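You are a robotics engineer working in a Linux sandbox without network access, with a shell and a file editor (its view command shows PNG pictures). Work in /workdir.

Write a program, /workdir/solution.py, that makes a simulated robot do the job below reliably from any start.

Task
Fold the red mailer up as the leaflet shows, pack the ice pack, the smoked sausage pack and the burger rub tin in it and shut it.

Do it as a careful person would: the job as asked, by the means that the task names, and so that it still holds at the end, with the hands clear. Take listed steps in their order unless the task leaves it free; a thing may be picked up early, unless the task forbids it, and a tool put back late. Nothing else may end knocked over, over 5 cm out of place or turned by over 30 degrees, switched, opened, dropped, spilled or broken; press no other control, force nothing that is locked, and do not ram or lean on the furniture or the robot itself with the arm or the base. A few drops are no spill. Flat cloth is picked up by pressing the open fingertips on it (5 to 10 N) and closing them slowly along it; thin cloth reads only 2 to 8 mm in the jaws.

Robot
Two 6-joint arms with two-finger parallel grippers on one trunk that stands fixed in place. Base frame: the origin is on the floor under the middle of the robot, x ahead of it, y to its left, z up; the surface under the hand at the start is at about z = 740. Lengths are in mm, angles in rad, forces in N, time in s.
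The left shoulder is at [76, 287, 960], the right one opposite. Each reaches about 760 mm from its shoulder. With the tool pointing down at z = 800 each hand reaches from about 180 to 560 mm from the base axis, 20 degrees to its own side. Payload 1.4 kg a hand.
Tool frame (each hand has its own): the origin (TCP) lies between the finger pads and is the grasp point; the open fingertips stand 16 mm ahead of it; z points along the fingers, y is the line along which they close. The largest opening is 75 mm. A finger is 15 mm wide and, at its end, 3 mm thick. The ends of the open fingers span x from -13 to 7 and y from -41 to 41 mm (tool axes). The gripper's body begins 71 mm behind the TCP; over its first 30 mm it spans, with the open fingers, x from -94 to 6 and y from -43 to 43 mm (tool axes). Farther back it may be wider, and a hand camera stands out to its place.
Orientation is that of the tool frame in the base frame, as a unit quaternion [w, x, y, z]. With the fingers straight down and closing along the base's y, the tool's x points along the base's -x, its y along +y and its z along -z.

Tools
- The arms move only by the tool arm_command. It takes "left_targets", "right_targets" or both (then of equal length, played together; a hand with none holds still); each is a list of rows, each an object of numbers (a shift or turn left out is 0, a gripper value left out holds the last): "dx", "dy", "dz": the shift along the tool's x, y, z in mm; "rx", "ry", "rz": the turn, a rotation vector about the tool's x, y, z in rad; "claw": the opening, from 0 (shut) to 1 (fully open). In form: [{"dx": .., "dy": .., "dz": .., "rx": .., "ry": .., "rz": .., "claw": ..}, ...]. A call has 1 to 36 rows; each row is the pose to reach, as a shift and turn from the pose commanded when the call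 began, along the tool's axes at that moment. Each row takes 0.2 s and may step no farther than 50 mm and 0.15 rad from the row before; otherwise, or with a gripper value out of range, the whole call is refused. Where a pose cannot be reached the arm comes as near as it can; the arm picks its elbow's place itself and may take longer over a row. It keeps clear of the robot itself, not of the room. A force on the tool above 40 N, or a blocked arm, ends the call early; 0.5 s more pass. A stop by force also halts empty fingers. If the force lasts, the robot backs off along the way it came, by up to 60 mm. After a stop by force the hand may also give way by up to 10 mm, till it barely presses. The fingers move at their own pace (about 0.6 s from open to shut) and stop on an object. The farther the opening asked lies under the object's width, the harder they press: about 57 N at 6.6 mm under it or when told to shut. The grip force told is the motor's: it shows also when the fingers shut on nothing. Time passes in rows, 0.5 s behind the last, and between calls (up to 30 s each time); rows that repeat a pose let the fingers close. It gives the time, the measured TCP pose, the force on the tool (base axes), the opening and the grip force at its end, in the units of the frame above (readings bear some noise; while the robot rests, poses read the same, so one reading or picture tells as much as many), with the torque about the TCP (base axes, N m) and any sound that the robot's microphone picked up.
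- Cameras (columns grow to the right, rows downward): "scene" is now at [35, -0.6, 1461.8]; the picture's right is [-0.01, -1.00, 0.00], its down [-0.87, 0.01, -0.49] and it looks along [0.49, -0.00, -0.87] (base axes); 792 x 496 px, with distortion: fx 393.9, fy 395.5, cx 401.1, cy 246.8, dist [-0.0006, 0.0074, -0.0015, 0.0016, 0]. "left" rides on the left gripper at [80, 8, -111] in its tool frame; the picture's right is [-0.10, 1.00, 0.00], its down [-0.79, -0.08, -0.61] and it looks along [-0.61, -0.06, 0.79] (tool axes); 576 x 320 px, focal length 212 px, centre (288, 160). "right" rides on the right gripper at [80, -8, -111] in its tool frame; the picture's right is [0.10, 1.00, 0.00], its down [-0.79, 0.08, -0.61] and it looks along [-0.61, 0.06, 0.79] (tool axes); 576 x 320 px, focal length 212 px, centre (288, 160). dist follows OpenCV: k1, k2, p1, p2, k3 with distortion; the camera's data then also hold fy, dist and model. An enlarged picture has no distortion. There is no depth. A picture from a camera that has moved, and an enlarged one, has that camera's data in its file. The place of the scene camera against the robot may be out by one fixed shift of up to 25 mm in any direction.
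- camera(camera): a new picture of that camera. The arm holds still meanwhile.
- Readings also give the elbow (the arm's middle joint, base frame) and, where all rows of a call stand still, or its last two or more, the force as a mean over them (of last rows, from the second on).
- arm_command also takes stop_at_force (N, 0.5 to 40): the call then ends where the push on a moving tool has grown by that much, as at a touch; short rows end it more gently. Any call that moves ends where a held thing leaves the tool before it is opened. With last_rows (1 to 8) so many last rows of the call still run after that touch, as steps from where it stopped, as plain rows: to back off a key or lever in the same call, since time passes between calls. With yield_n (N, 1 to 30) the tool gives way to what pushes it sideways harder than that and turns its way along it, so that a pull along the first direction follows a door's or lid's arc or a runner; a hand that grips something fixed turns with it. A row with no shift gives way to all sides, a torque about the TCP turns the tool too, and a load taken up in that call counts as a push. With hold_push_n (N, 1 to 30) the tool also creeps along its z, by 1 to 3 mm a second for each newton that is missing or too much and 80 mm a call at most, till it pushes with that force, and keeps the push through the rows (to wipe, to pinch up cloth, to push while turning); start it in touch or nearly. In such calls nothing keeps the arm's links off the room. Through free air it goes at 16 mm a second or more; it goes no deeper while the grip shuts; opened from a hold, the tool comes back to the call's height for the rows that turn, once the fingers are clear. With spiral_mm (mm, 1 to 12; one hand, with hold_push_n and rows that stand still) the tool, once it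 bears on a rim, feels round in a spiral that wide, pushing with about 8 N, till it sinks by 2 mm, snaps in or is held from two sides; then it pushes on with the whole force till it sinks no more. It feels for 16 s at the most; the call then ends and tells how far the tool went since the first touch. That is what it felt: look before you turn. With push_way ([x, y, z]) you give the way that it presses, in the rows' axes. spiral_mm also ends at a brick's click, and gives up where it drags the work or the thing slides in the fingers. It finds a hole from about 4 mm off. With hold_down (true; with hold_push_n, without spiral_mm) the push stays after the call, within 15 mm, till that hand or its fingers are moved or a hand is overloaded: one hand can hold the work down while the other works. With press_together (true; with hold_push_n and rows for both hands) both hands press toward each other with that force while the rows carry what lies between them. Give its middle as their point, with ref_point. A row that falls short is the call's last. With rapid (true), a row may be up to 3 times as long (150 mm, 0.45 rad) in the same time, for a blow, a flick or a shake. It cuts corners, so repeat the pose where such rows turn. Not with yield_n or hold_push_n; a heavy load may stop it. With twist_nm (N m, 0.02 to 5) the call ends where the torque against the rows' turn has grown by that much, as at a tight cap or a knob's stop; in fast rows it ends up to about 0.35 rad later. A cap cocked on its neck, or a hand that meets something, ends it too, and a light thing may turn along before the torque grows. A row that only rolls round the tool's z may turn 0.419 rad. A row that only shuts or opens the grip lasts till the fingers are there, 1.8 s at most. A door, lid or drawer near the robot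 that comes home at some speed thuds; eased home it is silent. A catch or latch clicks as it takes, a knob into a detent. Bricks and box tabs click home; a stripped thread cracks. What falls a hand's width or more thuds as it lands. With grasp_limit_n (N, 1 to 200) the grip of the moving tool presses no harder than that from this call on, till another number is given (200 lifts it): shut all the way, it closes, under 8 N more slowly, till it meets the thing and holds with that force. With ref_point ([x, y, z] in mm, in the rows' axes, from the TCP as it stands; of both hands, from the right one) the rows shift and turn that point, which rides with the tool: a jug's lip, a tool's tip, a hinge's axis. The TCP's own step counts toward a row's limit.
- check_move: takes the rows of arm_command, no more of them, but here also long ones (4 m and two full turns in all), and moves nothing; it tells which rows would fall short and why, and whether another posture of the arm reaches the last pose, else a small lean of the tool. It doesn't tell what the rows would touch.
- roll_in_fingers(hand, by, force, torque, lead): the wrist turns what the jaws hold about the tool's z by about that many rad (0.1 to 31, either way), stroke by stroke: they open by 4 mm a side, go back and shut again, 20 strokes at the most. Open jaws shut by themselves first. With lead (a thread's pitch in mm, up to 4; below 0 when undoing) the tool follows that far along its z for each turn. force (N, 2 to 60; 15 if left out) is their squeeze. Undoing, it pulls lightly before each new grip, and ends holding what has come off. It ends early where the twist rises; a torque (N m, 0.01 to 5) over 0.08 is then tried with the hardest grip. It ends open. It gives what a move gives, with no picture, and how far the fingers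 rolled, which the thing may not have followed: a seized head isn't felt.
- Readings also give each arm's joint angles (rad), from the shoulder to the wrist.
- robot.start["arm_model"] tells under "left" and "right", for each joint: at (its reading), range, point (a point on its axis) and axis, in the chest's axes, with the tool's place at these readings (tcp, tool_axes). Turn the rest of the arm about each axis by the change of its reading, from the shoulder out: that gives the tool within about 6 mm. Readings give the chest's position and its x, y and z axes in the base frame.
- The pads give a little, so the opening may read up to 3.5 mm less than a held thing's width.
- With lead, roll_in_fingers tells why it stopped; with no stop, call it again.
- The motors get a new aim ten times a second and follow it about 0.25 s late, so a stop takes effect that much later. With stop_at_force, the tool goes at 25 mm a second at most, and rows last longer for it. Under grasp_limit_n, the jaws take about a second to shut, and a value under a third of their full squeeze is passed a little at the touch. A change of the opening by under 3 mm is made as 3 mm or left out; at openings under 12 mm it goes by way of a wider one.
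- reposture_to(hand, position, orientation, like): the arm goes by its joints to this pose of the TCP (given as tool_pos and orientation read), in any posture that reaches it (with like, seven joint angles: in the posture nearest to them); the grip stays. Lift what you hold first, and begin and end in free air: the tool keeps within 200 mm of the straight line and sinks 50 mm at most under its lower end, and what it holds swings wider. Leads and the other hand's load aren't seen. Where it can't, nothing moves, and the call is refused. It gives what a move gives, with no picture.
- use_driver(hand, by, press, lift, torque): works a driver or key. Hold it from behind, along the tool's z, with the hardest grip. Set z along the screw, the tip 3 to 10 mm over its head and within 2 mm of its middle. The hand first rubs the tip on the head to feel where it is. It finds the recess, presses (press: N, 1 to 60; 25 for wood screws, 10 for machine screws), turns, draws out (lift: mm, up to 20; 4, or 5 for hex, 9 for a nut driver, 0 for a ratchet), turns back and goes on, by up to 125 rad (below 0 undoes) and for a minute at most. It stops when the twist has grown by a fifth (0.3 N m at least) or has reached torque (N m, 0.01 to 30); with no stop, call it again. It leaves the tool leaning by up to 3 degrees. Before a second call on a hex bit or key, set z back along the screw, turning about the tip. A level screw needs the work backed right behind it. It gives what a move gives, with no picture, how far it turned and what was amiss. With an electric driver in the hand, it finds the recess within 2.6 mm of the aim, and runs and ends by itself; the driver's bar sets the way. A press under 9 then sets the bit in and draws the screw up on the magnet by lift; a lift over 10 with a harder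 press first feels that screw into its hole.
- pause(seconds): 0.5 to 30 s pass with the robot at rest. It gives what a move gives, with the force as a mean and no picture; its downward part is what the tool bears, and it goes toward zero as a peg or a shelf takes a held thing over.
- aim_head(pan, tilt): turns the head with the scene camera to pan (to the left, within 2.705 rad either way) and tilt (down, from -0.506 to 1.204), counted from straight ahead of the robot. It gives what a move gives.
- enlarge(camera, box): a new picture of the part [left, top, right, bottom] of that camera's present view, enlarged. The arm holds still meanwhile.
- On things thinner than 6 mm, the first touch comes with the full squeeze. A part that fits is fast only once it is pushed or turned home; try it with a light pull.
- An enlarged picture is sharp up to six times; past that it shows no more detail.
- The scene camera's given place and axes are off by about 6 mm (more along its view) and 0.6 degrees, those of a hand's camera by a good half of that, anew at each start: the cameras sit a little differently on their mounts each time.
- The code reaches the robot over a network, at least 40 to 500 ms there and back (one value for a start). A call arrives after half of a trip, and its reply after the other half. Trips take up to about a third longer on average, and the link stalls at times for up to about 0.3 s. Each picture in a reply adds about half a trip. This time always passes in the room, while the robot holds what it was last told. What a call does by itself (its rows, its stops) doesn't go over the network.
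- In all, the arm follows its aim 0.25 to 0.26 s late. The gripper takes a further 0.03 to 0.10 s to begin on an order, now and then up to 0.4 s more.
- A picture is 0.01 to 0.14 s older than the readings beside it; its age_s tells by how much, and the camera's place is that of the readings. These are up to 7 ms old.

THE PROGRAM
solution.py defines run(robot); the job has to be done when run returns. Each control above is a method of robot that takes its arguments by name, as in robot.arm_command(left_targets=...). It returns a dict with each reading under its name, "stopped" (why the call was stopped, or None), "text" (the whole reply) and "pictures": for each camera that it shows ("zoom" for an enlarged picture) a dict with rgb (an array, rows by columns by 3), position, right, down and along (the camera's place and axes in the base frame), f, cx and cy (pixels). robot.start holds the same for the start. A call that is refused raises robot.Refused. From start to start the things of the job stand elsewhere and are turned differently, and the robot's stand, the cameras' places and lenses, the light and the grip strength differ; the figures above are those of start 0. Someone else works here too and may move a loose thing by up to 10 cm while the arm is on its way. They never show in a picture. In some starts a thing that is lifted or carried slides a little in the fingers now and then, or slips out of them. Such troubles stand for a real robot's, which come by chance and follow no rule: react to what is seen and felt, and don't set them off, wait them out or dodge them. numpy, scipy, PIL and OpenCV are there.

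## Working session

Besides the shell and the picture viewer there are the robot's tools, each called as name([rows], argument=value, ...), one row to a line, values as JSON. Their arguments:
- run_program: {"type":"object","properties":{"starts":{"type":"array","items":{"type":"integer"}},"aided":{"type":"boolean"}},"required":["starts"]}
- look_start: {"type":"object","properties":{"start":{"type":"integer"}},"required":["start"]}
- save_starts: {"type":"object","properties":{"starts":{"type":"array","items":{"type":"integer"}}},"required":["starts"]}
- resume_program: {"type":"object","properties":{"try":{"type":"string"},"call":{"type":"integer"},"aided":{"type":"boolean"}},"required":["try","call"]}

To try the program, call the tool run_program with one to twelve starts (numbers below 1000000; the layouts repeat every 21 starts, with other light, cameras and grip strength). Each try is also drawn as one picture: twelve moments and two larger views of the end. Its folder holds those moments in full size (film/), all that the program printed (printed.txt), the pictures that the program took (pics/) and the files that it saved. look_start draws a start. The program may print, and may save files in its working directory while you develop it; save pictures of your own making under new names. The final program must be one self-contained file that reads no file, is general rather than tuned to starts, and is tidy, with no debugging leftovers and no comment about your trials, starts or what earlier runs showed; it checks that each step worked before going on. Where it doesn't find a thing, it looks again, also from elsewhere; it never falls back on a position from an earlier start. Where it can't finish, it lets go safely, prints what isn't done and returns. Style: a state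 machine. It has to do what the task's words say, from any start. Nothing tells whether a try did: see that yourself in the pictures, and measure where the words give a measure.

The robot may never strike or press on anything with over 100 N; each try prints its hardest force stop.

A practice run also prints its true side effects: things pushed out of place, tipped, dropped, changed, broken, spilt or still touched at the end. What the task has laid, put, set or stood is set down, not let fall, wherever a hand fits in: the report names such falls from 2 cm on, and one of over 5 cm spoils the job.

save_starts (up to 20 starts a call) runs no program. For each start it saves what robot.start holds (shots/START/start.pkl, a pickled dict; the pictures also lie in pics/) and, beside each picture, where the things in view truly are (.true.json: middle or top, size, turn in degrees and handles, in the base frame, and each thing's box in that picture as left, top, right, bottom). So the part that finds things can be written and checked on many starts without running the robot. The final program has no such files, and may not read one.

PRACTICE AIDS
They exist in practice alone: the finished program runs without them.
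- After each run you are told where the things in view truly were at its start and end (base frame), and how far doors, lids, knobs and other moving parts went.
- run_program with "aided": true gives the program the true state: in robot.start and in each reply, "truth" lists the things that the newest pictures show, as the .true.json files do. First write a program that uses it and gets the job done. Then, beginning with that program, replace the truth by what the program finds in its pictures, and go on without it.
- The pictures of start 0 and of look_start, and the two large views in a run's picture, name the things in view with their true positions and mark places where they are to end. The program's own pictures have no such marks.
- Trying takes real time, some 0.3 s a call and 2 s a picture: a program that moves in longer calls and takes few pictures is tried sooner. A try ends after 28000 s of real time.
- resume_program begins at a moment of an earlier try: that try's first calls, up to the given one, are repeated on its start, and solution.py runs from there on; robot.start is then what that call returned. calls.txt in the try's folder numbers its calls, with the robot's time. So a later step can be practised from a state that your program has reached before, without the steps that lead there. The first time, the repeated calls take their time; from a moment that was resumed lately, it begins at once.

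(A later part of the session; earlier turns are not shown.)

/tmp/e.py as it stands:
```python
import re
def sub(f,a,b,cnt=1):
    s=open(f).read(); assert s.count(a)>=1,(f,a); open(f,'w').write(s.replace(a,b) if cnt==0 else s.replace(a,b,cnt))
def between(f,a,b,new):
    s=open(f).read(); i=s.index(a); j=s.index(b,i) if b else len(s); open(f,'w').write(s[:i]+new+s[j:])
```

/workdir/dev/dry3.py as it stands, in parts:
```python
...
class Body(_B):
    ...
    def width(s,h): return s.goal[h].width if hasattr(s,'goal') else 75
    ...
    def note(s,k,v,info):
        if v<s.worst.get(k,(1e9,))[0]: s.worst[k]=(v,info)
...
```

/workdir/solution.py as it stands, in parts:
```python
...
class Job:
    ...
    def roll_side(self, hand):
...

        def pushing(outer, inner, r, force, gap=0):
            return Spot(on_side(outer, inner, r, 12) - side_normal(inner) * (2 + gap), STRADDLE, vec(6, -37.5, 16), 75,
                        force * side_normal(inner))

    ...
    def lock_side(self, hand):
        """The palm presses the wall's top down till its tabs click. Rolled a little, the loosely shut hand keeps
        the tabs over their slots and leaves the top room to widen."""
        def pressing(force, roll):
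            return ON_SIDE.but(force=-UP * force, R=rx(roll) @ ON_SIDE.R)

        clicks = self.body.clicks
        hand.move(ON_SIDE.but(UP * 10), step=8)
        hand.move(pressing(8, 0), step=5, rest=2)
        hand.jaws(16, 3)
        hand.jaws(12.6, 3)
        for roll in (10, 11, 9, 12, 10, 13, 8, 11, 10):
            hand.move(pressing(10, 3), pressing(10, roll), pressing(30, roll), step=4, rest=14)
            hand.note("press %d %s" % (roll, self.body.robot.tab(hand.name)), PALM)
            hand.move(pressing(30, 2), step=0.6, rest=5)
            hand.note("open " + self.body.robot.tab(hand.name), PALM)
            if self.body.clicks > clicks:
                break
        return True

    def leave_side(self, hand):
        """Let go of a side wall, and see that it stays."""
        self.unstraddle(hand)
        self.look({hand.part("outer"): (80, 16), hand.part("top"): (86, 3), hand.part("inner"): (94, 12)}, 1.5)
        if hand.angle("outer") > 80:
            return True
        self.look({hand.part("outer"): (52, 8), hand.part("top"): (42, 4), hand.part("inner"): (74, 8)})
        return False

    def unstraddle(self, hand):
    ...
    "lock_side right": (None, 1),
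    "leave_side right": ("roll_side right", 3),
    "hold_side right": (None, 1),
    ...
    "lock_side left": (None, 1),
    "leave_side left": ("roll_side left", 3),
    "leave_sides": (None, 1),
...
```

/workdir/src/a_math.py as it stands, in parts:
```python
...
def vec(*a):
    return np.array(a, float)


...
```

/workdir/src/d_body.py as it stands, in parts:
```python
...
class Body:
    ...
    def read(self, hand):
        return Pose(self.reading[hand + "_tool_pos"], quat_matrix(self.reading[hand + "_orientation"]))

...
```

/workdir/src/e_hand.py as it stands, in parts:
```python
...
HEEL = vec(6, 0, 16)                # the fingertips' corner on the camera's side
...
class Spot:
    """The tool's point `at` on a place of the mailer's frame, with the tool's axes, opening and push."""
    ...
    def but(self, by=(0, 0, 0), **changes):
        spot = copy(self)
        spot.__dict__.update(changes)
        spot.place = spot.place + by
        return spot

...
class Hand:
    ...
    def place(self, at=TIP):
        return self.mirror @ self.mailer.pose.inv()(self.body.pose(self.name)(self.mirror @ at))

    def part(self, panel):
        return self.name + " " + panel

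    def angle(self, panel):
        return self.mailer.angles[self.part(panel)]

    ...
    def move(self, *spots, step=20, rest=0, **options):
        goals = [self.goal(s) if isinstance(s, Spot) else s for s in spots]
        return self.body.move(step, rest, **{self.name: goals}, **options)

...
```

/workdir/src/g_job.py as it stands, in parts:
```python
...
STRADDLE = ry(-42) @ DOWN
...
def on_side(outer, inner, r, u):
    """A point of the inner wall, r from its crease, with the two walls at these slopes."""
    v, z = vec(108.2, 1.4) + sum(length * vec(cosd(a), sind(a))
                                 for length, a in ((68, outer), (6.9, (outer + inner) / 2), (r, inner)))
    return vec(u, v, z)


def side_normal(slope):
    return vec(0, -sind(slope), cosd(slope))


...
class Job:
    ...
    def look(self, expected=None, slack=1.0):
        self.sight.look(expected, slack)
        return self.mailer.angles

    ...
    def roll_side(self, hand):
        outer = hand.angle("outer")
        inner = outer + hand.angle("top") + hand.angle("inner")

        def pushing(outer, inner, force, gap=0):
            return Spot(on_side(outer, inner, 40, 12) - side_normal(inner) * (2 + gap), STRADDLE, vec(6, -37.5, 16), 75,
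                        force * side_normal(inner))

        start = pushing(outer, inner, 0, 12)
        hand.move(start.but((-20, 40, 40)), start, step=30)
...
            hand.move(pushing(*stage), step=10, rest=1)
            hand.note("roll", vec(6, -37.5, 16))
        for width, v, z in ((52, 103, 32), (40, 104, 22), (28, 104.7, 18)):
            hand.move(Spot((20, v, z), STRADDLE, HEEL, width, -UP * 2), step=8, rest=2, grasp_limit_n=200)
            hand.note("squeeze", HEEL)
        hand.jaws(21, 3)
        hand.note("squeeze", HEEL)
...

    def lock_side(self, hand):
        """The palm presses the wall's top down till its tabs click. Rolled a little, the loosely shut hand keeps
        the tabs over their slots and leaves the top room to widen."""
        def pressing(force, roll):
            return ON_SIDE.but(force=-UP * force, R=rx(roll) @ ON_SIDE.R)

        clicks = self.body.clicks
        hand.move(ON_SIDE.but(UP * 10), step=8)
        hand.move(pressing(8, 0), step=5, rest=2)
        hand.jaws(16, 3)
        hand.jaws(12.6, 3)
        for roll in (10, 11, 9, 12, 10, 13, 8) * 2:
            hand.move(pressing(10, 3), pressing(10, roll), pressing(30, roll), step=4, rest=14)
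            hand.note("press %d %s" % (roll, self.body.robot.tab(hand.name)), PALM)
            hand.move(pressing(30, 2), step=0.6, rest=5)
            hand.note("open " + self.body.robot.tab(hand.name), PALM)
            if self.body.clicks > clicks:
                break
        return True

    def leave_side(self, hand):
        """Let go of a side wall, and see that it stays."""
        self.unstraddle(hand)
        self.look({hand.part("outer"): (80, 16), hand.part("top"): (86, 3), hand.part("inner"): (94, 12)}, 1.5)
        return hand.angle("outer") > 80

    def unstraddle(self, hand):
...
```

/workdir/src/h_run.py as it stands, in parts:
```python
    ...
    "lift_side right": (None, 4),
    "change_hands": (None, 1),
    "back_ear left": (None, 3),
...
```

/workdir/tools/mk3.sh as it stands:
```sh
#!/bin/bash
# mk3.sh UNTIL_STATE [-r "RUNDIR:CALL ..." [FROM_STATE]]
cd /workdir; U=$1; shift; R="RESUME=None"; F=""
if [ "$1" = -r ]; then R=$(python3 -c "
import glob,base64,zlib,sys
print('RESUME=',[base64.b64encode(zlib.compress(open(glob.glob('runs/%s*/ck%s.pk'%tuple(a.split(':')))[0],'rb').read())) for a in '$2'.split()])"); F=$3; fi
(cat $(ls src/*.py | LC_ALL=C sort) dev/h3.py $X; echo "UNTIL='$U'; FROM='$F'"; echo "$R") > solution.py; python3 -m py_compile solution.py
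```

```bash
cd /workdir; cut -c1-150 runs/066_start14/log.txt | head -50
```

```text
584 look d0.5,-0.2,0.0 front+12 Ltop+4 Linner-4 RFear+11 Rtop+45 Rinner+19 ag1.00 | 
585 look d0.4,-0.2,-0.0 front+15 Ltop+4 Linner-4 RFear+11 Rtop+6 Rinner-4 ag1.00 | 
== leave_side right FAILED call 585 t634 cpu1
589 r roll at 7,94,72 err -5,-2,2 F -1,1,4 w75/0 | RFear=95 Router=56 Rinner=76
591 r roll at 8,82,68 err -4,-3,2 F -2,1,8 w75/0 | RFear=114 Router=67
593 r roll at 8,75,65 err -4,-3,4 F -5,3,9 w75/0 | RFear=128 Router=74
595 r roll at 8,73,63 err -4,-0,7 F -6,2,10 w75/0 | back=88 RFear=132 Router=76
597 r roll at 15,69,63 err 3,-0,12 F -5,2,11 w75/0 | 
599 r roll at 17,68,62 err 5,-6,17 F -6,1,14 w75/0 | 
601 r squeeze at 46,96,62 err 26,-7,30 F -3,1,10 w53/3 | LFear=88 Rtop=30 Rinner=85 @393,2,1,4 t0
603 r squeeze at 56,100,64 err 36,-4,42 F -3,3,14 w41/4 | Rtop=26 Rinner=89
605 r squeeze at 62,104,66 err 42,-0,48 F -5,3,15 w29/5 | Rtop=30 Rinner=85
606 r squeeze at 64,107,67 err 44,2,49 F -5,5,14 w22/4 | Rtop=35 Rinner=80
== roll_side right ok call 606 t651 cpu0
614 r press 10 o77.9 t57.4 i55.2 tab 49.3,60.1 at -3,95,101 err 29,-10,29 F -3,4,29 w14/5 | LFear=85 LBear=85 Router=78 Rtop=57 Rinner=55 Rwing=-10 @3
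616 r open o74.4 t72.6 i39.3 tab 51.7,63.0 at -3,104,99 err 29,-1,27 F -2,2,28 w14/6 | RFear=105 Router=74 Rtop=73 Rinner=39
618 r press 11 o75.5 t55.6 i60.8 tab 52.8,58.1 at -3,98,100 err 29,-7,28 F -1,3,28 w13/2 | RFear=97 Router=76 Rtop=56 Rinner=61
620 r open o75.3 t58.4 i57.4 tab 52.6,58.8 at -2,104,99 err 30,-1,27 F -4,1,28 w14/6 | RFear=94 Rtop=58 Rinner=57
622 r press 9 o75.9 t52.3 i65.0 tab 52.9,56.9 at -2,99,100 err 30,-6,28 F -3,4,30 w13/3 | RFear=92 Rtop=52 Rinner=65
624 r open o75.8 t54.5 i62.4 tab 52.7,57.3 at -2,104,98 err 30,-1,26 F -4,2,28 w14/8 | Rtop=54 Rinner=62
626 r press 12 o76.2 t50.0 i67.9 tab 53.0,56.1 at -2,97,100 err 30,-8,28 F -5,4,29 w13/2 | RFear=89 Rtop=50 Rinner=68 Rwing=-14
628 r open o76.0 t53.9 i63.1 tab 52.6,57.1 at -2,104,99 err 30,-1,27 F -3,1,27 w14/8 | Rtop=54 Rinner=63 Rwing=-12
630 r press 10 o76.4 t48.8 i69.4 tab 53.1,55.6 at -2,98,100 err 30,-7,28 F 0,3,28 w13/2 | Rtop=49 Rinner=69 Rwing=-14
632 r open o76.4 t50.4 i67.5 tab 52.8,55.9 at -2,102,98 err 30,-2,26 F -2,2,27 w14/7 | 
634 r press 13 o76.6 t48.1 i70.4 tab 53.0,55.1 at -1,96,99 err 31,-9,27 F -4,4,29 w13/1 | Rwing=-16
637 r open o76.3 t52.8 i64.7 tab 52.6,56.3 at -2,102,98 err 30,-3,26 F -4,2,28 w14/7 | Rtop=53 Rinner=65 Rwing=-14
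639 r press 8 o76.8 t48.0 i70.5 tab 52.8,55.0 at -1,100,99 err 31,-5,27 F -4,4,29 w14/4 | Rtop=48 Rinner=70
641 r open o76.8 t48.3 i70.1 tab 52.8,55.1 at -2,102,98 err 30,-3,26 F -1,1,26 w14/7 | 
643 r press 11 o77.0 t46.5 i72.3 tab 52.9,54.5 at -1,97,99 err 31,-8,27 F -0,2,27 w13/3 | Rtop=46 Rinner=72 Rwing=-17
645 r open o76.9 t49.3 i69.0 tab 52.6,55.0 at -1,102,98 err 31,-3,26 F -1,2,27 w14/7 | Rtop=49 Rinner=69 Rwing=-15
647 r press 10 o77.1 t46.4 i72.7 tab 52.9,54.1 at -0,97,99 err 32,-7,27 F -1,3,26 w13/3 | Rtop=46 Rinner=73 Rwing=-17
649 r open o77.1 t48.6 i70.0 tab 52.5,54.5 at -1,103,98 err 31,-2,26 F -1,2,27 w14/7 | Rtop=49 Rinner=70
== lock_side right ok call 649 t771 cpu1
658 look d0.5,0.1,-0.1 LFear+6 LBear+6 Ltop+4 Linner-4 RFear+8 Rtop+43 Rinner+19 ag1.00 | front=92 back=86 Router=52 Rtop=42 Rinner=75 Rwing=-2
659 look d0.5,0.1,-0.1 LFear+6 LBear+6 Ltop+4 Linner-4 RFear+8 Rtop+5 ag1.00 | 
== leave_side right FAILED call 659 t778 cpu1
663 r roll at 7,97,71 err -5,1,1 F -2,1,5 w75/0 | Rinner=77
665 r roll at 7,95,70 err -5,11,3 F -6,3,12 w74/0 | 
667 r roll at 9,92,69 err -3,15,9 F -8,5,15 w74/0 | RFear=92 Router=55 Rtop=39 Rinner=80
669 r roll at 15,91,69 err 3,18,13 F -7,4,15 w74/0 | LFear=82 RFear=95 @401,3,1,9 t0
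671 r roll at 34,80,70 err 22,11,20 F -0,2,8 w74/0 | RFear=97 Rtop=37 @403,3,1,10 t0
673 r roll at 35,81,70 err 23,6,25 F 1,0,8 w74/0 | Rtop=35 Rinner=83
675 r squeeze at 51,100,63 err 31,-3,31 F 0,2,6 w52/0 | Router=48 Rtop=41 Rinner=78
677 r squeeze at 58,102,63 err 38,-2,41 F -1,2,10 w40/1 | Router=46 Rtop=44 Rinner=76
679 r squeeze at 61,101,63 err 41,-4,45 F -2,2,13 w29/1 | Router=42
680 r squeeze at 63,100,65 err 43,-5,47 F 0,1,11 w22/2 | Rtop=46
== roll_side right ok call 680 t795 cpu0
688 r press 10 o38.4 t46.5 i76.3 tab 96.4,72.9 at -7,95,97 err 25,-10,25 F -6,1,29 w13/4 | Router=38
690 r open o38.0 t46.9 i76.6 tab 96.6,72.2 at -7,99,96 err 25,-6,24 F -6,0,28 w14/5 | LBear=83
692 r press 11 o37.5 t46.9 i76.8 tab 97.1,72.0 at -7,94,96 err 25,-11,24 F -4,2,28 w13/4 | 
```

```bash
cd /workdir; cat > /tmp/p.py <<'EOF'
exec(open('/tmp/e.py').read())
f='src/g_job.py'
between(f,'        def pushing(outer, inner, r, force, gap=0):','            hand.note("roll"','''        def pushing(outer, inner, force, gap=0):
            return Spot(on_side(outer, inner, 40, 12) - side_normal(inner) * (2 + gap), STRADDLE, vec(6, -37.5, 16), 75,
                        force * side_normal(inner))

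        start = pushing(outer, inner, 0, 12)
        hand.move(start.but((-20, 40, 40)), start, step=30)
        for stage in ((75, 130, 1), (85, 150, 2), (88, 170, 3), (88, 190, 3), (88, 210, 3), (88, 225, 3)):
            hand.move(pushing(*stage), step=10, rest=1)
''')
sub(f,'return hand.width() < 30','return hand.width() < 30 and hand.place(HEEL)[2] < 38')
sub(f,'''        if hand.angle("outer") > 80:
            return True
        self.look({hand.part("outer"): (52, 8), hand.part("top"): (42, 4), hand.part("inner"): (74, 8)})
        return False
''','''        return hand.angle("outer") > 80
''')
sub(f,'(10, 11, 9, 12, 10, 13, 8, 11, 10)','(10, 11, 9, 12, 10, 13, 8) * 2')
f='src/h_run.py'
sub(f,'("roll_side right", 3)','(None, 1)'); sub(f,'("roll_side left", 3)','(None, 1)')
EOF
python3 /tmp/p.py; grep -h "squeeze" runs/064_start*/log.txt | awk 'NR%4==0{print $5}' | tr '\n' ' '; python3 dev/dry3.py "386 0 0" roll_side\ right end 2>&1 | grep -v sausage | tail; tools/mk3.sh end
```

```text
31,99,29 27,99,26 28,99,27 25,98,25 35,99,32 27,100,26 34,99,31 29,101,27 31,100,27 4,138,21 32,99,28 24,99,23 30,100,28 26,101,25 35,97,32 28,99,27 30,99,27 27,100,26 27,99,25 25,99,24 29,100,28 26,101,25 35,100,33 26,97,26 box 386 0 0 cal None
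  rows 1439 calls 211
```

run_program(starts=[35,23,34,40,21,25,27,28,29,39,22,24], aided=true)

```text
start 35: the program ran to its end; ended at 971 s after 914 calls; force stops 0; side effects: none; picture: runs/067_start35/film.png
truly, at the start (base frame, mm): red mailer middle [314.0, -102.0, 741.0], turned -95.0 degrees; ice pack middle [457.0, -376.0, 749.0], turned 85.0 degrees; red mailer inside top [318.0, -102.0, 743.0], turned -95.0 degrees; smoked sausage pack middle [297.0, 343.0, 749.0], turned 31.0 degrees; burger rub tin middle [332.0, -420.0, 749.0], turned 142.0 degrees; red mailer right inner wall middle [295.0, -318.0, 741.0], turned to 0.0 degrees (shut 90.0, open 0.0); red mailer right wall top middle [298.0, -281.0, 741.0], turned to 0.0 degrees (shut 90.0, open 0.0); red mailer left front ear middle [227.0, 41.0, 741.0], turned to -0.0 degrees (shut 90.0, open 0.0); red mailer left outer wall middle [326.0, 40.0, 741.0], turned to 0.0 degrees (shut 90.0, open 0.0); red mailer right outer wall middle [301.0, -244.0, 741.0], turned to 0.0 degrees (shut 90.0, open 0.0); red mailer front wall middle [214.0, -93.0, 741.0], turned to 0.0 degrees (shut 90.0, open 0.0); red mailer left wall top middle [330.0, 77.0, 741.0], turned to 0.0 degrees (shut 90.0, open 0.0); red mailer right back ear middle [401.0, -245.0, 741.0], turned to 0.0 degrees (shut 90.0, open 0.0); red mailer left inner wall middle [333.0, 114.0, 741.0], turned to 0.0 degrees (shut 90.0, open 0.0); red mailer right front ear middle [203.0, -228.0, 741.0], turned to -0.0 degrees (shut 90.0, open 0.0); red mailer left back ear middle [425.0, 24.0, 741.0], turned to 0.0 degrees (shut 90.0, open 0.0)
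truly, at the end (base frame, mm): red mailer middle [402.0, -3.0, 741.0], turned -95.0 degrees; smoked sausage pack middle [396.0, 6.0, 770.0], turned -93.0 degrees; leaflet middle [626.0, 395.0, 873.0], turned -105.0 degrees
truly, parts that move: red mailer right inner wall turns from 90 (shut) to 0 (open) degrees: 0 at the start, 0 to 137.2 on the way, 89 at the end; red mailer right wall top turns from 90 (shut) to 0 (open) degrees: 0 at the start, -0.8 to 92.2 on the way, 90.4 at the end; red mailer left front ear turns from 90 (shut) to 0 (open) degrees: -0 at the start, -0 to 171.9 on the way, 89.6 at the end; red mailer left outer wall turns from 90 (shut) to 0 (open) degrees: 0 at the start, 0 to 90.4 on the way, 89.6 at the end; red mailer right outer wall turns from 90 (shut) to 0 (open) degrees: 0 at the start, 0 to 90.5 on the way, 89.6 at the end; red mailer front wall turns from 90 (shut) to 0 (open) degrees: 0 at the start, 0 to 114 on the way, 89.3 at the end; red mailer left wall top turns from 90 (shut) to 0 (open) degrees: 0 at the start, -0.6 to 94.4 on the way, 93.4 at the end; red mailer right back ear turns from 90 (shut) to 0 (open) degrees: 0 at the start, 0 to 150.1 on the way, 89.6 at the end

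start 23: the program ran to its end; ended at 1055 s after 904 calls; force stops 0; side effects: none; picture: runs/067_start23/film.png
truly, at the start (base frame, mm): red mailer middle [369.0, -1.0, 741.0], turned -90.0 degrees; ice pack middle [520.0, -239.0, 749.0], turned 18.0 degrees; red mailer inside top [373.0, -2.0, 743.0], turned -90.0 degrees; smoked sausage pack middle [484.0, 511.0, 749.0], turned -82.0 degrees; burger rub tin middle [242.0, -207.0, 749.0], turned -26.0 degrees; red mailer left wall top middle [370.0, 178.0, 741.0], turned to 0.0 degrees (shut 90.0, open 0.0); red mailer left inner wall middle [370.0, 215.0, 741.0], turned to 0.0 degrees (shut 90.0, open 0.0); red mailer left outer wall middle [370.0, 141.0, 741.0], turned to 0.0 degrees (shut 90.0, open 0.0); red mailer left front ear middle [270.0, 134.0, 741.0], turned to -0.0 degrees (shut 90.0, open 0.0); red mailer left back ear middle [469.0, 133.0, 741.0], turned to 0.0 degrees (shut 90.0, open 0.0); red mailer right front ear middle [269.0, -136.0, 741.0], turned to -0.0 degrees (shut 90.0, open 0.0); red mailer front wall middle [269.0, -1.0, 741.0], turned to 0.0 degrees (shut 90.0, open 0.0); red mailer right outer wall middle [368.0, -144.0, 741.0], turned to 0.0 degrees (shut 90.0, open 0.0); red mailer back wall middle [470.0, -2.0, 741.0], turned to -0.0 degrees (shut 90.0, open 0.0); red mailer right wall top middle [368.0, -181.0, 741.0], turned to 0.0 degrees (shut 90.0, open 0.0); red mailer left lid wing middle [570.0, 120.0, 741.0], turned to 0.0 degrees (shut 90.0, open 0.0)
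truly, at the end (base frame, mm): red mailer middle [397.0, -4.0, 741.0], turned -94.0 degrees; smoked sausage pack middle [388.0, -4.0, 770.0], turned 89.0 degrees
truly, parts that move: red mailer left wall top turns from 90 (shut) to 0 (open) degrees: 0 at the start, -0.6 to 94.3 on the way, 93.3 at the end; red mailer left inner wall turns from 90 (shut) to 0 (open) degrees: 0 at the start, 0 to 139 on the way, 86.1 at the end; red mailer left outer wall turns from 90 (shut) to 0 (open) degrees: 0 at the start, 0 to 90.4 on the way, 89.6 at the end; red mailer left front ear turns from 90 (shut) to 0 (open) degrees: -0 at the start, -0 to 167.2 on the way, 89.6 at the end; red mailer left back ear turns from 90 (shut) to 0 (open) degrees: 0 at the start, 0 to 159.4 on the way, 89.6 at the end; red mailer right front ear turns from 90 (shut) to 0 (open) degrees: -0 at the start, -0 to 172 on the way, 89.6 at the end; red mailer front wall turns from 90 (shut) to 0 (open) degrees: 0 at the start, 0 to 114 on the way, 89.2 at the end; red mailer right outer wall turns from 90 (shut) to 0 (open) degrees: 0 at the start, -0.1 to 90.6 on the way, 89.6 at the end

start 34: the program ran to its end; ended at 1015 s after 966 calls; force stops 0; side effects: none; picture: runs/067_start34/film.png
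truly, at the start (base frame, mm): red mailer middle [410.0, -80.0, 741.0], turned -82.0 degrees; ice pack middle [637.0, -331.0, 749.0], turned -68.0 degrees; red mailer inside top [414.0, -79.0, 743.0], turned -82.0 degrees; smoked sausage pack middle [450.0, 380.0, 749.0], turned -35.0 degrees; burger rub tin middle [344.0, -413.0, 749.0], turned -50.0 degrees; red mailer left front ear middle [293.0, 40.0, 741.0], turned to -0.0 degrees (shut 90.0, open 0.0); red mailer right front ear middle [331.0, -227.0, 741.0], turned to -0.0 degrees (shut 90.0, open 0.0); red mailer right outer wall middle [430.0, -221.0, 741.0], turned to 0.0 degrees (shut 90.0, open 0.0); red mailer left wall top middle [384.0, 98.0, 741.0], turned to 0.0 degrees (shut 90.0, open 0.0); red mailer left outer wall middle [390.0, 61.0, 741.0], turned to 0.0 degrees (shut 90.0, open 0.0); red mailer right wall top middle [435.0, -258.0, 741.0], turned to 0.0 degrees (shut 90.0, open 0.0); red mailer left inner wall middle [379.0, 135.0, 741.0], turned to 0.0 degrees (shut 90.0, open 0.0); red mailer right inner wall middle [440.0, -294.0, 741.0], turned to 0.0 degrees (shut 90.0, open 0.0); red mailer front wall middle [311.0, -94.0, 741.0], turned to 0.0 degrees (shut 90.0, open 0.0); red mailer right back ear middle [527.0, -199.0, 741.0], turned to 0.0 degrees (shut 90.0, open 0.0); red mailer left back ear middle [489.0, 68.0, 741.0], turned to 0.0 degrees (shut 90.0, open 0.0)
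truly, at the end (base frame, mm): red mailer middle [398.0, -9.0, 741.0], turned -92.0 degrees; smoked sausage pack middle [393.0, -9.0, 770.0], turned -90.0 degrees; burger rub tin middle [385.0, -16.0, 788.0], turned 91.0 degrees
truly, parts that move: red mailer left front ear turns from 90 (shut) to 0 (open) degrees: -0 at the start, -0 to 166.8 on the way, 89.6 at the end; red mailer right front ear turns from 90 (shut) to 0 (open) degrees: -0 at the start, -0 to 172 on the way, 89.6 at the end; red mailer right outer wall turns from 90 (shut) to 0 (open) degrees: 0 at the start, 0 to 90.6 on the way, 89.6 at the end; red mailer left wall top turns from 90 (shut) to 0 (open) degrees: 0 at the start, -1 to 94.5 on the way, 93.4 at the end; red mailer left outer wall turns from 90 (shut) to 0 (open) degrees: 0 at the start, 0 to 90.4 on the way, 89.6 at the end; red mailer right wall top turns from 90 (shut) to 0 (open) degrees: 0 at the start, -0.4 to 91.1 on the way, 89.7 at the end; red mailer left inner wall turns from 90 (shut) to 0 (open) degrees: 0 at the start, 0 to 139.2 on the way, 85.9 at the end; red mailer right inner wall turns from 90 (shut) to 0 (open) degrees: 0 at the start, 0 to 136.4 on the way, 89.7 at the end

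start 40: the program ran to its end; ended at 1160 s after 911 calls; force stops 0; side effects: none; picture: runs/067_start40/film.png
truly, at the start (base frame, mm): red mailer middle [401.0, 78.0, 741.0], turned -88.0 degrees; ice pack middle [600.0, -135.0, 749.0], turned -133.0 degrees; red mailer inside top [405.0, 78.0, 743.0], turned -88.0 degrees; smoked sausage pack middle [529.0, 506.0, 749.0], turned -21.0 degrees; burger rub tin middle [353.0, -263.0, 749.0], turned -138.0 degrees; red mailer right front ear middle [306.0, -60.0, 741.0], turned to -0.0 degrees (shut 90.0, open 0.0); red mailer right wall top middle [407.0, -102.0, 741.0], turned to 0.0 degrees (shut 90.0, open 0.0); red mailer right inner wall middle [408.0, -138.0, 741.0], turned to 0.0 degrees (shut 90.0, open 0.0); red mailer right outer wall middle [406.0, -64.0, 741.0], turned to 0.0 degrees (shut 90.0, open 0.0); red mailer front wall middle [301.0, 75.0, 741.0], turned to 0.0 degrees (shut 90.0, open 0.0); red mailer left front ear middle [298.0, 210.0, 741.0], turned to -0.0 degrees (shut 90.0, open 0.0); red mailer left outer wall middle [397.0, 221.0, 741.0], turned to 0.0 degrees (shut 90.0, open 0.0); red mailer right back ear middle [504.0, -54.0, 741.0], turned to 0.0 degrees (shut 90.0, open 0.0); red mailer left wall top middle [396.0, 258.0, 741.0], turned to 0.0 degrees (shut 90.0, open 0.0); red mailer left inner wall middle [395.0, 295.0, 741.0], turned to 0.0 degrees (shut 90.0, open 0.0); red mailer back wall middle [502.0, 81.0, 741.0], turned to -0.0 degrees (shut 90.0, open 0.0)
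truly, at the end (base frame, mm): red mailer middle [395.0, -7.0, 741.0], turned -92.0 degrees; smoked sausage pack middle [388.0, -5.0, 770.0], turned -92.0 degrees
truly, parts that move: red mailer right front ear turns from 90 (shut) to 0 (open) degrees: -0 at the start, -0 to 168.4 on the way, 89.6 at the end; red mailer right wall top turns from 90 (shut) to 0 (open) degrees: 0 at the start, -0.9 to 91.3 on the way, 89.9 at the end; red mailer right inner wall turns from 90 (shut) to 0 (open) degrees: 0 at the start, 0 to 141 on the way, 89.5 at the end; red mailer right outer wall turns from 90 (shut) to 0 (open) degrees: 0 at the start, 0 to 90.4 on the way, 89.6 at the end; red mailer front wall turns from 90 (shut) to 0 (open) degrees: 0 at the start, 0 to 113.8 on the way, 89.2 at the end; red mailer left front ear turns from 90 (shut) to 0 (open) degrees: -0 at the start, -0 to 166.3 on the way, 89.6 at the end; red mailer left outer wall turns from 90 (shut) to 0 (open) degrees: 0 at the start, 0 to 90.4 on the way, 89.6 at the end; red mailer right back ear turns from 90 (shut) to 0 (open) degrees: 0 at the start, 0 to 151.9 on the way, 89.6 at the end

start 21: the program ran to its end; ended at 1016 s after 931 calls; force stops 1, the hardest at 40 N; side effects: none; picture: runs/067_start21/film.png
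truly, at the start (base frame, mm): red mailer middle [389.0, 79.0, 741.0], turned -76.0 degrees; ice pack middle [465.0, -324.0, 749.0], turned -169.0 degrees; red mailer inside top [393.0, 80.0, 743.0], turned -76.0 degrees; smoked sausage pack middle [499.0, 406.0, 749.0], turned -25.0 degrees; burger rub tin middle [360.0, -222.0, 749.0], turned 131.0 degrees; red mailer left front ear middle [261.0, 186.0, 741.0], turned to -0.0 degrees (shut 90.0, open 0.0); red mailer front wall middle [292.0, 55.0, 741.0], turned to 0.0 degrees (shut 90.0, open 0.0); red mailer left outer wall middle [355.0, 217.0, 741.0], turned to 0.0 degrees (shut 90.0, open 0.0); red mailer left wall top middle [346.0, 254.0, 741.0], turned to 0.0 degrees (shut 90.0, open 0.0); red mailer left inner wall middle [337.0, 289.0, 741.0], turned to 0.0 degrees (shut 90.0, open 0.0); red mailer left back ear middle [453.0, 234.0, 741.0], turned to 0.0 degrees (shut 90.0, open 0.0); red mailer right front ear middle [325.0, -76.0, 741.0], turned to -0.0 degrees (shut 90.0, open 0.0); red mailer back wall middle [487.0, 103.0, 741.0], turned to -0.0 degrees (shut 90.0, open 0.0); red mailer right outer wall middle [424.0, -59.0, 741.0], turned to 0.0 degrees (shut 90.0, open 0.0); red mailer right wall top middle [433.0, -95.0, 741.0], turned to 0.0 degrees (shut 90.0, open 0.0); red mailer right inner wall middle [441.0, -131.0, 741.0], turned to 0.0 degrees (shut 90.0, open 0.0)
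truly, at the end (base frame, mm): smoked sausage pack middle [385.0, 0.0, 770.0], turned -93.0 degrees
truly, parts that move: red mailer left front ear turns from 90 (shut) to 0 (open) degrees: -0 at the start, -0 to 168.8 on the way, 89.6 at the end; red mailer front wall turns from 90 (shut) to 0 (open) degrees: 0 at the start, 0 to 114 on the way, 89.2 at the end; red mailer left outer wall turns from 90 (shut) to 0 (open) degrees: 0 at the start, 0 to 90.4 on the way, 89.6 at the end; red mailer left wall top turns from 90 (shut) to 0 (open) degrees: 0 at the start, -1 to 93.3 on the way, 92.1 at the end; red mailer left inner wall turns from 90 (shut) to 0 (open) degrees: 0 at the start, 0 to 138.2 on the way, 87.2 at the end; red mailer left back ear turns from 90 (shut) to 0 (open) degrees: 0 at the start, 0 to 159.7 on the way, 89.6 at the end; red mailer right front ear turns from 90 (shut) to 0 (open) degrees: -0 at the start, -0 to 170.8 on the way, 89.6 at the end; red mailer back wall turns from 90 (shut) to 0 (open) degrees: -0 at the start, -0 to 114.5 on the way, 91.1 at the end

start 25: the program ran to its end; ended at 977 s after 888 calls; force stops 0; side effects: none; picture: runs/067_start25/film.png
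truly, at the start (base frame, mm): red mailer middle [381.0, 6.0, 741.0], turned -69.0 degrees; ice pack middle [626.0, -225.0, 749.0], turned 151.0 degrees; red mailer inside top [385.0, 7.0, 743.0], turned -69.0 degrees; smoked sausage pack middle [299.0, 380.0, 749.0], turned 117.0 degrees; burger rub tin middle [391.0, -455.0, 749.0], turned -142.0 degrees; red mailer left outer wall middle [330.0, 139.0, 741.0], turned to 0.0 degrees (shut 90.0, open 0.0); red mailer left wall top middle [317.0, 174.0, 741.0], turned to 0.0 degrees (shut 90.0, open 0.0); red mailer left front ear middle [240.0, 97.0, 741.0], turned to -0.0 degrees (shut 90.0, open 0.0); red mailer left inner wall middle [304.0, 209.0, 741.0], turned to 0.0 degrees (shut 90.0, open 0.0); red mailer right front ear middle [336.0, -155.0, 741.0], turned to -0.0 degrees (shut 90.0, open 0.0); red mailer left back ear middle [426.0, 168.0, 741.0], turned to 0.0 degrees (shut 90.0, open 0.0); red mailer front wall middle [287.0, -30.0, 741.0], turned to 0.0 degrees (shut 90.0, open 0.0); red mailer right wall top middle [445.0, -162.0, 741.0], turned to 0.0 degrees (shut 90.0, open 0.0); red mailer right inner wall middle [458.0, -196.0, 741.0], turned to 0.0 degrees (shut 90.0, open 0.0); red mailer right outer wall middle [432.0, -127.0, 741.0], turned to 0.0 degrees (shut 90.0, open 0.0); red mailer back wall middle [475.0, 42.0, 741.0], turned to -0.0 degrees (shut 90.0, open 0.0)
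truly, at the end (base frame, mm): red mailer middle [397.0, -9.0, 741.0], turned -94.0 degrees; smoked sausage pack middle [390.0, -5.0, 770.0], turned 87.0 degrees
truly, parts that move: red mailer left outer wall turns from 90 (shut) to 0 (open) degrees: 0 at the start, 0 to 90.4 on the way, 89.6 at the end; red mailer left wall top turns from 90 (shut) to 0 (open) degrees: 0 at the start, -1.1 to 94.2 on the way, 93 at the end; red mailer left front ear turns from 90 (shut) to 0 (open) degrees: -0 at the start, -0 to 166.1 on the way, 89.6 at the end; red mailer left inner wall turns from 90 (shut) to 0 (open) degrees: 0 at the start, 0 to 138.9 on the way, 86.4 at the end; red mailer right front ear turns from 90 (shut) to 0 (open) degrees: -0 at the start, -0 to 172 on the way, 89.6 at the end; red mailer left back ear turns from 90 (shut) to 0 (open) degrees: 0 at the start, 0 to 160.1 on the way, 89.6 at the end; red mailer front wall turns from 90 (shut) to 0 (open) degrees: 0 at the start, 0 to 114.1 on the way, 89.2 at the end; red mailer right wall top turns from 90 (shut) to 0 (open) degrees: 0 at the start, -0.6 to 90.9 on the way, 89.6 at the end

start 27: the program ran to its end; ended at 887 s after 767 calls; force stops 0; side effects: none; picture: runs/067_start27/film.png
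truly, at the start (base frame, mm): red mailer middle [393.0, 57.0, 741.0], turned -93.0 degrees; ice pack middle [406.0, -319.0, 749.0], turned 164.0 degrees; red mailer inside top [397.0, 57.0, 743.0], turned -93.0 degrees; smoked sausage pack middle [303.0, 396.0, 749.0], turned 46.0 degrees; burger rub tin middle [539.0, -230.0, 749.0], turned 97.0 degrees; red mailer left outer wall middle [400.0, 199.0, 741.0], turned to 0.0 degrees (shut 90.0, open 0.0); red mailer left front ear middle [300.0, 196.0, 741.0], turned to -0.0 degrees (shut 90.0, open 0.0); red mailer left wall top middle [401.0, 237.0, 741.0], turned to 0.0 degrees (shut 90.0, open 0.0); red mailer left inner wall middle [403.0, 273.0, 741.0], turned to 0.0 degrees (shut 90.0, open 0.0); red mailer front wall middle [293.0, 61.0, 741.0], turned to 0.0 degrees (shut 90.0, open 0.0); red mailer left back ear middle [498.0, 187.0, 741.0], turned to 0.0 degrees (shut 90.0, open 0.0); red mailer back wall middle [494.0, 52.0, 741.0], turned to -0.0 degrees (shut 90.0, open 0.0); red mailer left lid wing middle [599.0, 170.0, 741.0], turned to 0.0 degrees (shut 90.0, open 0.0); red mailer right front ear middle [288.0, -73.0, 741.0], turned to -0.0 degrees (shut 90.0, open 0.0); red mailer right outer wall middle [386.0, -86.0, 741.0], turned to 0.0 degrees (shut 90.0, open 0.0); red mailer lid middle [592.0, 48.0, 741.0], turned to -0.0 degrees (shut 90.0, open 0.0)
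truly, at the end (base frame, mm): red mailer middle [394.0, 5.0, 741.0], turned -86.0 degrees; ice pack middle [395.0, 3.0, 752.0], turned -85.0 degrees; red mailer inside top [398.0, 6.0, 743.0], turned -86.0 degrees; smoked sausage pack middle [389.0, 10.0, 770.0], turned -87.0 degrees; burger rub tin middle [539.0, -230.0, 749.0], turned 97.0 degrees; red mailer left lid wing middle [455.0, 132.0, 876.0], turned to 0.1 degrees (shut 90.0, open 0.0)
truly, parts that move: red mailer left outer wall turns from 90 (shut) to 0 (open) degrees: 0 at the start, 0 to 90.4 on the way, 89.6 at the end; red mailer left front ear turns from 90 (shut) to 0 (open) degrees: -0 at the start, -0 to 165 on the way, 89.6 at the end; red mailer left wall top turns from 90 (shut) to 0 (open) degrees: 0 at the start, -1.1 to 86.9 on the way, 86.8 at the end; red mailer left inner wall turns from 90 (shut) to 0 (open) degrees: 0 at the start, 0 to 139 on the way, 92.5 at the end; red mailer front wall turns from 90 (shut) to 0 (open) degrees: 0 at the start, 0 to 113.7 on the way, 89.4 at the end; red mailer left back ear turns from 90 (shut) to 0 (open) degrees: 0 at the start, 0 to 159.4 on the way, 89.6 at the end; red mailer back wall turns from 90 (shut) to 0 (open) degrees: -0 at the start, -0 to 115 on the way, 89.4 at the end; red mailer left lid wing turns from 90 (shut) to 0 (open) degrees: 0 at the start, 0 to 0.1 on the way, 0.1 at the end

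start 28: the program ran to its end; ended at 1269 s after 898 calls; force stops 0; side effects: none; picture: runs/067_start28/film.png
truly, at the start (base frame, mm): red mailer middle [395.0, 51.0, 741.0], turned -86.0 degrees; ice pack middle [435.0, -265.0, 749.0], turned 174.0 degrees; red mailer inside top [399.0, 51.0, 743.0], turned -86.0 degrees; smoked sausage pack middle [345.0, 481.0, 749.0], turned 136.0 degrees; burger rub tin middle [295.0, -374.0, 749.0], turned 124.0 degrees; red mailer right front ear middle [305.0, -90.0, 741.0], turned to -0.0 degrees (shut 90.0, open 0.0); red mailer right wall top middle [407.0, -128.0, 741.0], turned to 0.0 degrees (shut 90.0, open 0.0); red mailer right outer wall middle [405.0, -91.0, 741.0], turned to 0.0 degrees (shut 90.0, open 0.0); red mailer right inner wall middle [410.0, -165.0, 741.0], turned to 0.0 degrees (shut 90.0, open 0.0); red mailer left front ear middle [286.0, 179.0, 741.0], turned to -0.0 degrees (shut 90.0, open 0.0); red mailer left outer wall middle [385.0, 193.0, 741.0], turned to 0.0 degrees (shut 90.0, open 0.0); red mailer front wall middle [295.0, 44.0, 741.0], turned to 0.0 degrees (shut 90.0, open 0.0); red mailer left wall top middle [382.0, 231.0, 741.0], turned to 0.0 degrees (shut 90.0, open 0.0); red mailer right back ear middle [503.0, -77.0, 741.0], turned to 0.0 degrees (shut 90.0, open 0.0); red mailer left inner wall middle [379.0, 267.0, 741.0], turned to 0.0 degrees (shut 90.0, open 0.0); red mailer left back ear middle [484.0, 193.0, 741.0], turned to 0.0 degrees (shut 90.0, open 0.0)
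truly, at the end (base frame, mm): red mailer middle [404.0, 2.0, 741.0], turned -94.0 degrees; smoked sausage pack middle [394.0, 2.0, 770.0], turned 88.0 degrees; burger rub tin middle [387.0, -6.0, 788.0], turned -92.0 degrees; leaflet middle [620.0, 483.0, 873.0], turned -107.0 degrees
truly, parts that move: red mailer right front ear turns from 90 (shut) to 0 (open) degrees: -0 at the start, -0 to 172 on the way, 89.6 at the end; red mailer right wall top turns from 90 (shut) to 0 (open) degrees: 0 at the start, -0.5 to 91.2 on the way, 89.7 at the end; red mailer right outer wall turns from 90 (shut) to 0 (open) degrees: 0 at the start, 0 to 90.5 on the way, 89.6 at the end; red mailer right inner wall turns from 90 (shut) to 0 (open) degrees: 0 at the start, 0 to 138.9 on the way, 89.7 at the end; red mailer left front ear turns from 90 (shut) to 0 (open) degrees: -0 at the start, -0 to 169.5 on the way, 89.6 at the end; red mailer left outer wall turns from 90 (shut) to 0 (open) degrees: 0 at the start, 0 to 90.4 on the way, 89.6 at the end; red mailer front wall turns from 90 (shut) to 0 (open) degrees: 0 at the start, 0 to 114.7 on the way, 89.3 at the end; red mailer left wall top turns from 90 (shut) to 0 (open) degrees: 0 at the start, -1.1 to 85.4 on the way, 84.7 at the end

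start 29: the program ran to its end; ended at 1040 s after 903 calls; force stops 0; side effects: none; picture: runs/067_start29/film.png
truly, at the start (base frame, mm): red mailer middle [308.0, 8.0, 741.0], turned -82.0 degrees; ice pack middle [498.0, -438.0, 749.0], turned 142.0 degrees; red mailer inside top [312.0, 8.0, 743.0], turned -82.0 degrees; smoked sausage pack middle [370.0, 338.0, 749.0], turned 155.0 degrees; burger rub tin middle [463.0, -264.0, 749.0], turned -174.0 degrees; red mailer right inner wall middle [336.0, -207.0, 741.0], turned to 0.0 degrees (shut 90.0, open 0.0); red mailer right wall top middle [331.0, -170.0, 741.0], turned to 0.0 degrees (shut 90.0, open 0.0); red mailer front wall middle [208.0, -5.0, 741.0], turned to 0.0 degrees (shut 90.0, open 0.0); red mailer right outer wall middle [326.0, -133.0, 741.0], turned to 0.0 degrees (shut 90.0, open 0.0); red mailer left outer wall middle [289.0, 149.0, 741.0], turned to 0.0 degrees (shut 90.0, open 0.0); red mailer left front ear middle [192.0, 129.0, 741.0], turned to -0.0 degrees (shut 90.0, open 0.0); red mailer right front ear middle [227.0, -139.0, 741.0], turned to -0.0 degrees (shut 90.0, open 0.0); red mailer back wall middle [408.0, 21.0, 741.0], turned to -0.0 degrees (shut 90.0, open 0.0); red mailer right back ear middle [424.0, -113.0, 741.0], turned to 0.0 degrees (shut 90.0, open 0.0); red mailer left wall top middle [284.0, 186.0, 741.0], turned to 0.0 degrees (shut 90.0, open 0.0); red mailer left back ear middle [388.0, 155.0, 741.0], turned to 0.0 degrees (shut 90.0, open 0.0)
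truly, at the end (base frame, mm): red mailer middle [396.0, 0.0, 741.0], turned -92.0 degrees; smoked sausage pack middle [389.0, 6.0, 770.0], turned 89.0 degrees
truly, parts that move: red mailer right inner wall turns from 90 (shut) to 0 (open) degrees: 0 at the start, 0 to 136.2 on the way, 89.8 at the end; red mailer right wall top turns from 90 (shut) to 0 (open) degrees: 0 at the start, -0.8 to 91.2 on the way, 89.6 at the end; red mailer front wall turns from 90 (shut) to 0 (open) degrees: 0 at the start, 0 to 113.7 on the way, 89.2 at the end; red mailer right outer wall turns from 90 (shut) to 0 (open) degrees: 0 at the start, 0 to 90.5 on the way, 89.6 at the end; red mailer left outer wall turns from 90 (shut) to 0 (open) degrees: 0 at the start, 0 to 90.4 on the way, 89.6 at the end; red mailer left front ear turns from 90 (shut) to 0 (open) degrees: -0 at the start, -0 to 169.2 on the way, 89.6 at the end; red mailer right front ear turns from 90 (shut) to 0 (open) degrees: -0 at the start, -0 to 167.4 on the way, 89.6 at the end; red mailer back wall turns from 90 (shut) to 0 (open) degrees: -0 at the start, -0 to 116.1 on the way, 91.1 at the end

start 39: the program ran to its end; ended at 1192 s after 964 calls; force stops 0; side effects: none; picture: runs/067_start39/film.png
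truly, at the start (base frame, mm): red mailer middle [384.0, -9.0, 741.0], turned -173.0 degrees; ice pack middle [459.0, -394.0, 749.0], turned 22.0 degrees; red mailer inside top [385.0, -13.0, 743.0], turned -173.0 degrees; smoked sausage pack middle [357.0, 254.0, 749.0], turned -47.0 degrees; burger rub tin middle [296.0, -414.0, 749.0], turned 127.0 degrees; red mailer right front ear middle [238.0, 72.0, 741.0], turned to -0.0 degrees (shut 90.0, open 0.0); red mailer right outer wall middle [243.0, -27.0, 741.0], turned to -0.0 degrees (shut 90.0, open 0.0); red mailer right wall top middle [206.0, -32.0, 741.0], turned to -0.0 degrees (shut 90.0, open 0.0); red mailer front wall middle [372.0, 90.0, 741.0], turned to 0.0 degrees (shut 90.0, open 0.0); red mailer right inner wall middle [169.0, -37.0, 741.0], turned to -0.0 degrees (shut 90.0, open 0.0); red mailer right lid wing middle [288.0, -224.0, 741.0], turned to 0.0 degrees (shut 90.0, open 0.0); red mailer right back ear middle [263.0, -125.0, 741.0], turned to 0.0 degrees (shut 90.0, open 0.0); red mailer lid middle [410.0, -207.0, 741.0], turned to 0.0 degrees (shut 90.0, open 0.0); red mailer tuck flap middle [422.0, -302.0, 741.0], turned to -0.0 degrees (shut 90.0, open 0.0); red mailer back wall middle [397.0, -109.0, 741.0], turned to -0.0 degrees (shut 90.0, open 0.0); red mailer left front ear middle [506.0, 106.0, 741.0], turned to -0.0 degrees (shut 90.0, open 0.0)
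truly, at the end (base frame, mm): red mailer middle [389.0, -3.0, 741.0], turned -95.0 degrees; smoked sausage pack middle [383.0, 2.0, 770.0], turned -93.0 degrees; leaflet middle [590.0, 462.0, 873.0], turned -83.0 degrees
truly, parts that move: red mailer right front ear turns from 90 (shut) to 0 (open) degrees: -0 at the start, -0 to 172 on the way, 89.6 at the end; red mailer right outer wall turns from 90 (shut) to 0 (open) degrees: -0 at the start, -1 to 90.6 on the way, 89.6 at the end; red mailer right wall top turns from 90 (shut) to 0 (open) degrees: -0 at the start, -0.7 to 91.8 on the way, 90.4 at the end; red mailer front wall turns from 90 (shut) to 0 (open) degrees: 0 at the start, 0 to 114.4 on the way, 89.2 at the end; red mailer right inner wall turns from 90 (shut) to 0 (open) degrees: -0 at the start, -0 to 138.3 on the way, 89 at the end; red mailer right lid wing turns from 90 (shut) to 0 (open) degrees: 0 at the start, -13.5 to 172 on the way, 100.2 at the end; red mailer right back ear turns from 90 (shut) to 0 (open) degrees: 0 at the start, -6.4 to 152.7 on the way, 89.6 at the end; red mailer lid turns from 90 (shut) to 0 (open) degrees: 0 at the start, -9.1 to 91 on the way, 90.9 at the end

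start 22: the program ran to its end; ended at 971 s after 932 calls; force stops 0; side effects: none; picture: runs/067_start22/film.png
truly, at the start (base frame, mm): red mailer middle [455.0, -21.0, 741.0], turned -142.0 degrees; ice pack middle [525.0, -356.0, 749.0], turned 113.0 degrees; red mailer inside top [458.0, -24.0, 743.0], turned -142.0 degrees; smoked sausage pack middle [434.0, 336.0, 749.0], turned -175.0 degrees; burger rub tin middle [376.0, -396.0, 749.0], turned -42.0 degrees; red mailer right inner wall middle [284.0, -154.0, 741.0], turned to 0.0 degrees (shut 90.0, open 0.0); red mailer right wall top middle [313.0, -131.0, 741.0], turned to 0.0 degrees (shut 90.0, open 0.0); red mailer right back ear middle [410.0, -182.0, 741.0], turned to 0.0 degrees (shut 90.0, open 0.0); red mailer right outer wall middle [343.0, -109.0, 741.0], turned to 0.0 degrees (shut 90.0, open 0.0); red mailer right lid wing middle [482.0, -255.0, 741.0], turned to 0.0 degrees (shut 90.0, open 0.0); red mailer right front ear middle [288.0, -26.0, 741.0], turned to -0.0 degrees (shut 90.0, open 0.0); red mailer back wall middle [517.0, -101.0, 741.0], turned to -0.0 degrees (shut 90.0, open 0.0); red mailer lid middle [578.0, -179.0, 741.0], turned to 0.0 degrees (shut 90.0, open 0.0); red mailer front wall middle [394.0, 58.0, 741.0], turned to 0.0 degrees (shut 90.0, open 0.0); red mailer tuck flap middle [636.0, -254.0, 741.0], turned to -0.0 degrees (shut 90.0, open 0.0); red mailer left back ear middle [623.0, -17.0, 741.0], turned to 0.0 degrees (shut 90.0, open 0.0)
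truly, at the end (base frame, mm): red mailer middle [396.0, -3.0, 741.0], turned -96.0 degrees; smoked sausage pack middle [386.0, 3.0, 770.0], turned 85.0 degrees
truly, parts that move: red mailer right inner wall turns from 90 (shut) to 0 (open) degrees: 0 at the start, 0 to 136.4 on the way, 88.7 at the end; red mailer right wall top turns from 90 (shut) to 0 (open) degrees: 0 at the start, -0.9 to 92.2 on the way, 90.7 at the end; red mailer right back ear turns from 90 (shut) to 0 (open) degrees: 0 at the start, 0 to 152.3 on the way, 89.6 at the end; red mailer right outer wall turns from 90 (shut) to 0 (open) degrees: 0 at the start, 0 to 90.5 on the way, 89.6 at the end; red mailer right lid wing turns from 90 (shut) to 0 (open) degrees: 0 at the start, -17.1 to 171.9 on the way, 99 at the end; red mailer right front ear turns from 90 (shut) to 0 (open) degrees: -0 at the start, -0 to 170.1 on the way, 89.6 at the end; red mailer back wall turns from 90 (shut) to 0 (open) degrees: -0 at the start, -0 to 114.1 on the way, 91.1 at the end; red mailer lid turns from 90 (shut) to 0 (open) degrees: 0 at the start, -8.6 to 91 on the way, 90.9 at the end

start 24: the program ran to its end; ended at 946 s after 934 calls; force stops 0; side effects: none; picture: runs/067_start24/film.png
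truly, at the start (base frame, mm): red mailer middle [285.0, -121.0, 741.0], turned -73.0 degrees; ice pack middle [461.0, -546.0, 749.0], turned 50.0 degrees; red mailer inside top [289.0, -120.0, 743.0], turned -73.0 degrees; smoked sausage pack middle [372.0, 247.0, 749.0], turned 142.0 degrees; burger rub tin middle [575.0, -334.0, 749.0], turned 139.0 degrees; red mailer left outer wall middle [243.0, 15.0, 741.0], turned to 0.0 degrees (shut 90.0, open 0.0); red mailer left wall top middle [231.0, 51.0, 741.0], turned to 0.0 degrees (shut 90.0, open 0.0); red mailer left back ear middle [339.0, 38.0, 741.0], turned to 0.0 degrees (shut 90.0, open 0.0); red mailer left inner wall middle [220.0, 86.0, 741.0], turned to 0.0 degrees (shut 90.0, open 0.0); red mailer left front ear middle [150.0, -21.0, 741.0], turned to -0.0 degrees (shut 90.0, open 0.0); red mailer back wall middle [381.0, -91.0, 741.0], turned to -0.0 degrees (shut 90.0, open 0.0); red mailer right front ear middle [230.0, -279.0, 741.0], turned to -0.0 degrees (shut 90.0, open 0.0); red mailer left lid wing middle [440.0, 56.0, 741.0], turned to 0.0 degrees (shut 90.0, open 0.0); red mailer right outer wall middle [327.0, -257.0, 741.0], turned to 0.0 degrees (shut 90.0, open 0.0); red mailer right wall top middle [339.0, -292.0, 741.0], turned to 0.0 degrees (shut 90.0, open 0.0); red mailer right inner wall middle [350.0, -328.0, 741.0], turned to 0.0 degrees (shut 90.0, open 0.0)
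truly, at the end (base frame, mm): red mailer middle [398.0, -2.0, 741.0], turned -95.0 degrees; smoked sausage pack middle [389.0, 6.0, 770.0], turned 86.0 degrees
truly, parts that move: red mailer left outer wall turns from 90 (shut) to 0 (open) degrees: 0 at the start, 0 to 90.4 on the way, 89.6 at the end; red mailer left wall top turns from 90 (shut) to 0 (open) degrees: 0 at the start, -0.7 to 93 on the way, 92.7 at the end; red mailer left back ear turns from 90 (shut) to 0 (open) degrees: 0 at the start, 0 to 159.9 on the way, 89.6 at the end; red mailer left inner wall turns from 90 (shut) to 0 (open) degrees: 0 at the start, 0 to 138.5 on the way, 86.7 at the end; red mailer left front ear turns from 90 (shut) to 0 (open) degrees: -0 at the start, -0 to 167.6 on the way, 89.6 at the end; red mailer back wall turns from 90 (shut) to 0 (open) degrees: -0 at the start, -0 to 115.3 on the way, 91.1 at the end; red mailer right front ear turns from 90 (shut) to 0 (open) degrees: -0 at the start, -0 to 170.9 on the way, 89.6 at the end; red mailer left lid wing turns from 90 (shut) to 0 (open) degrees: 0 at the start, 0 to 172 on the way, 99.4 at the end
```

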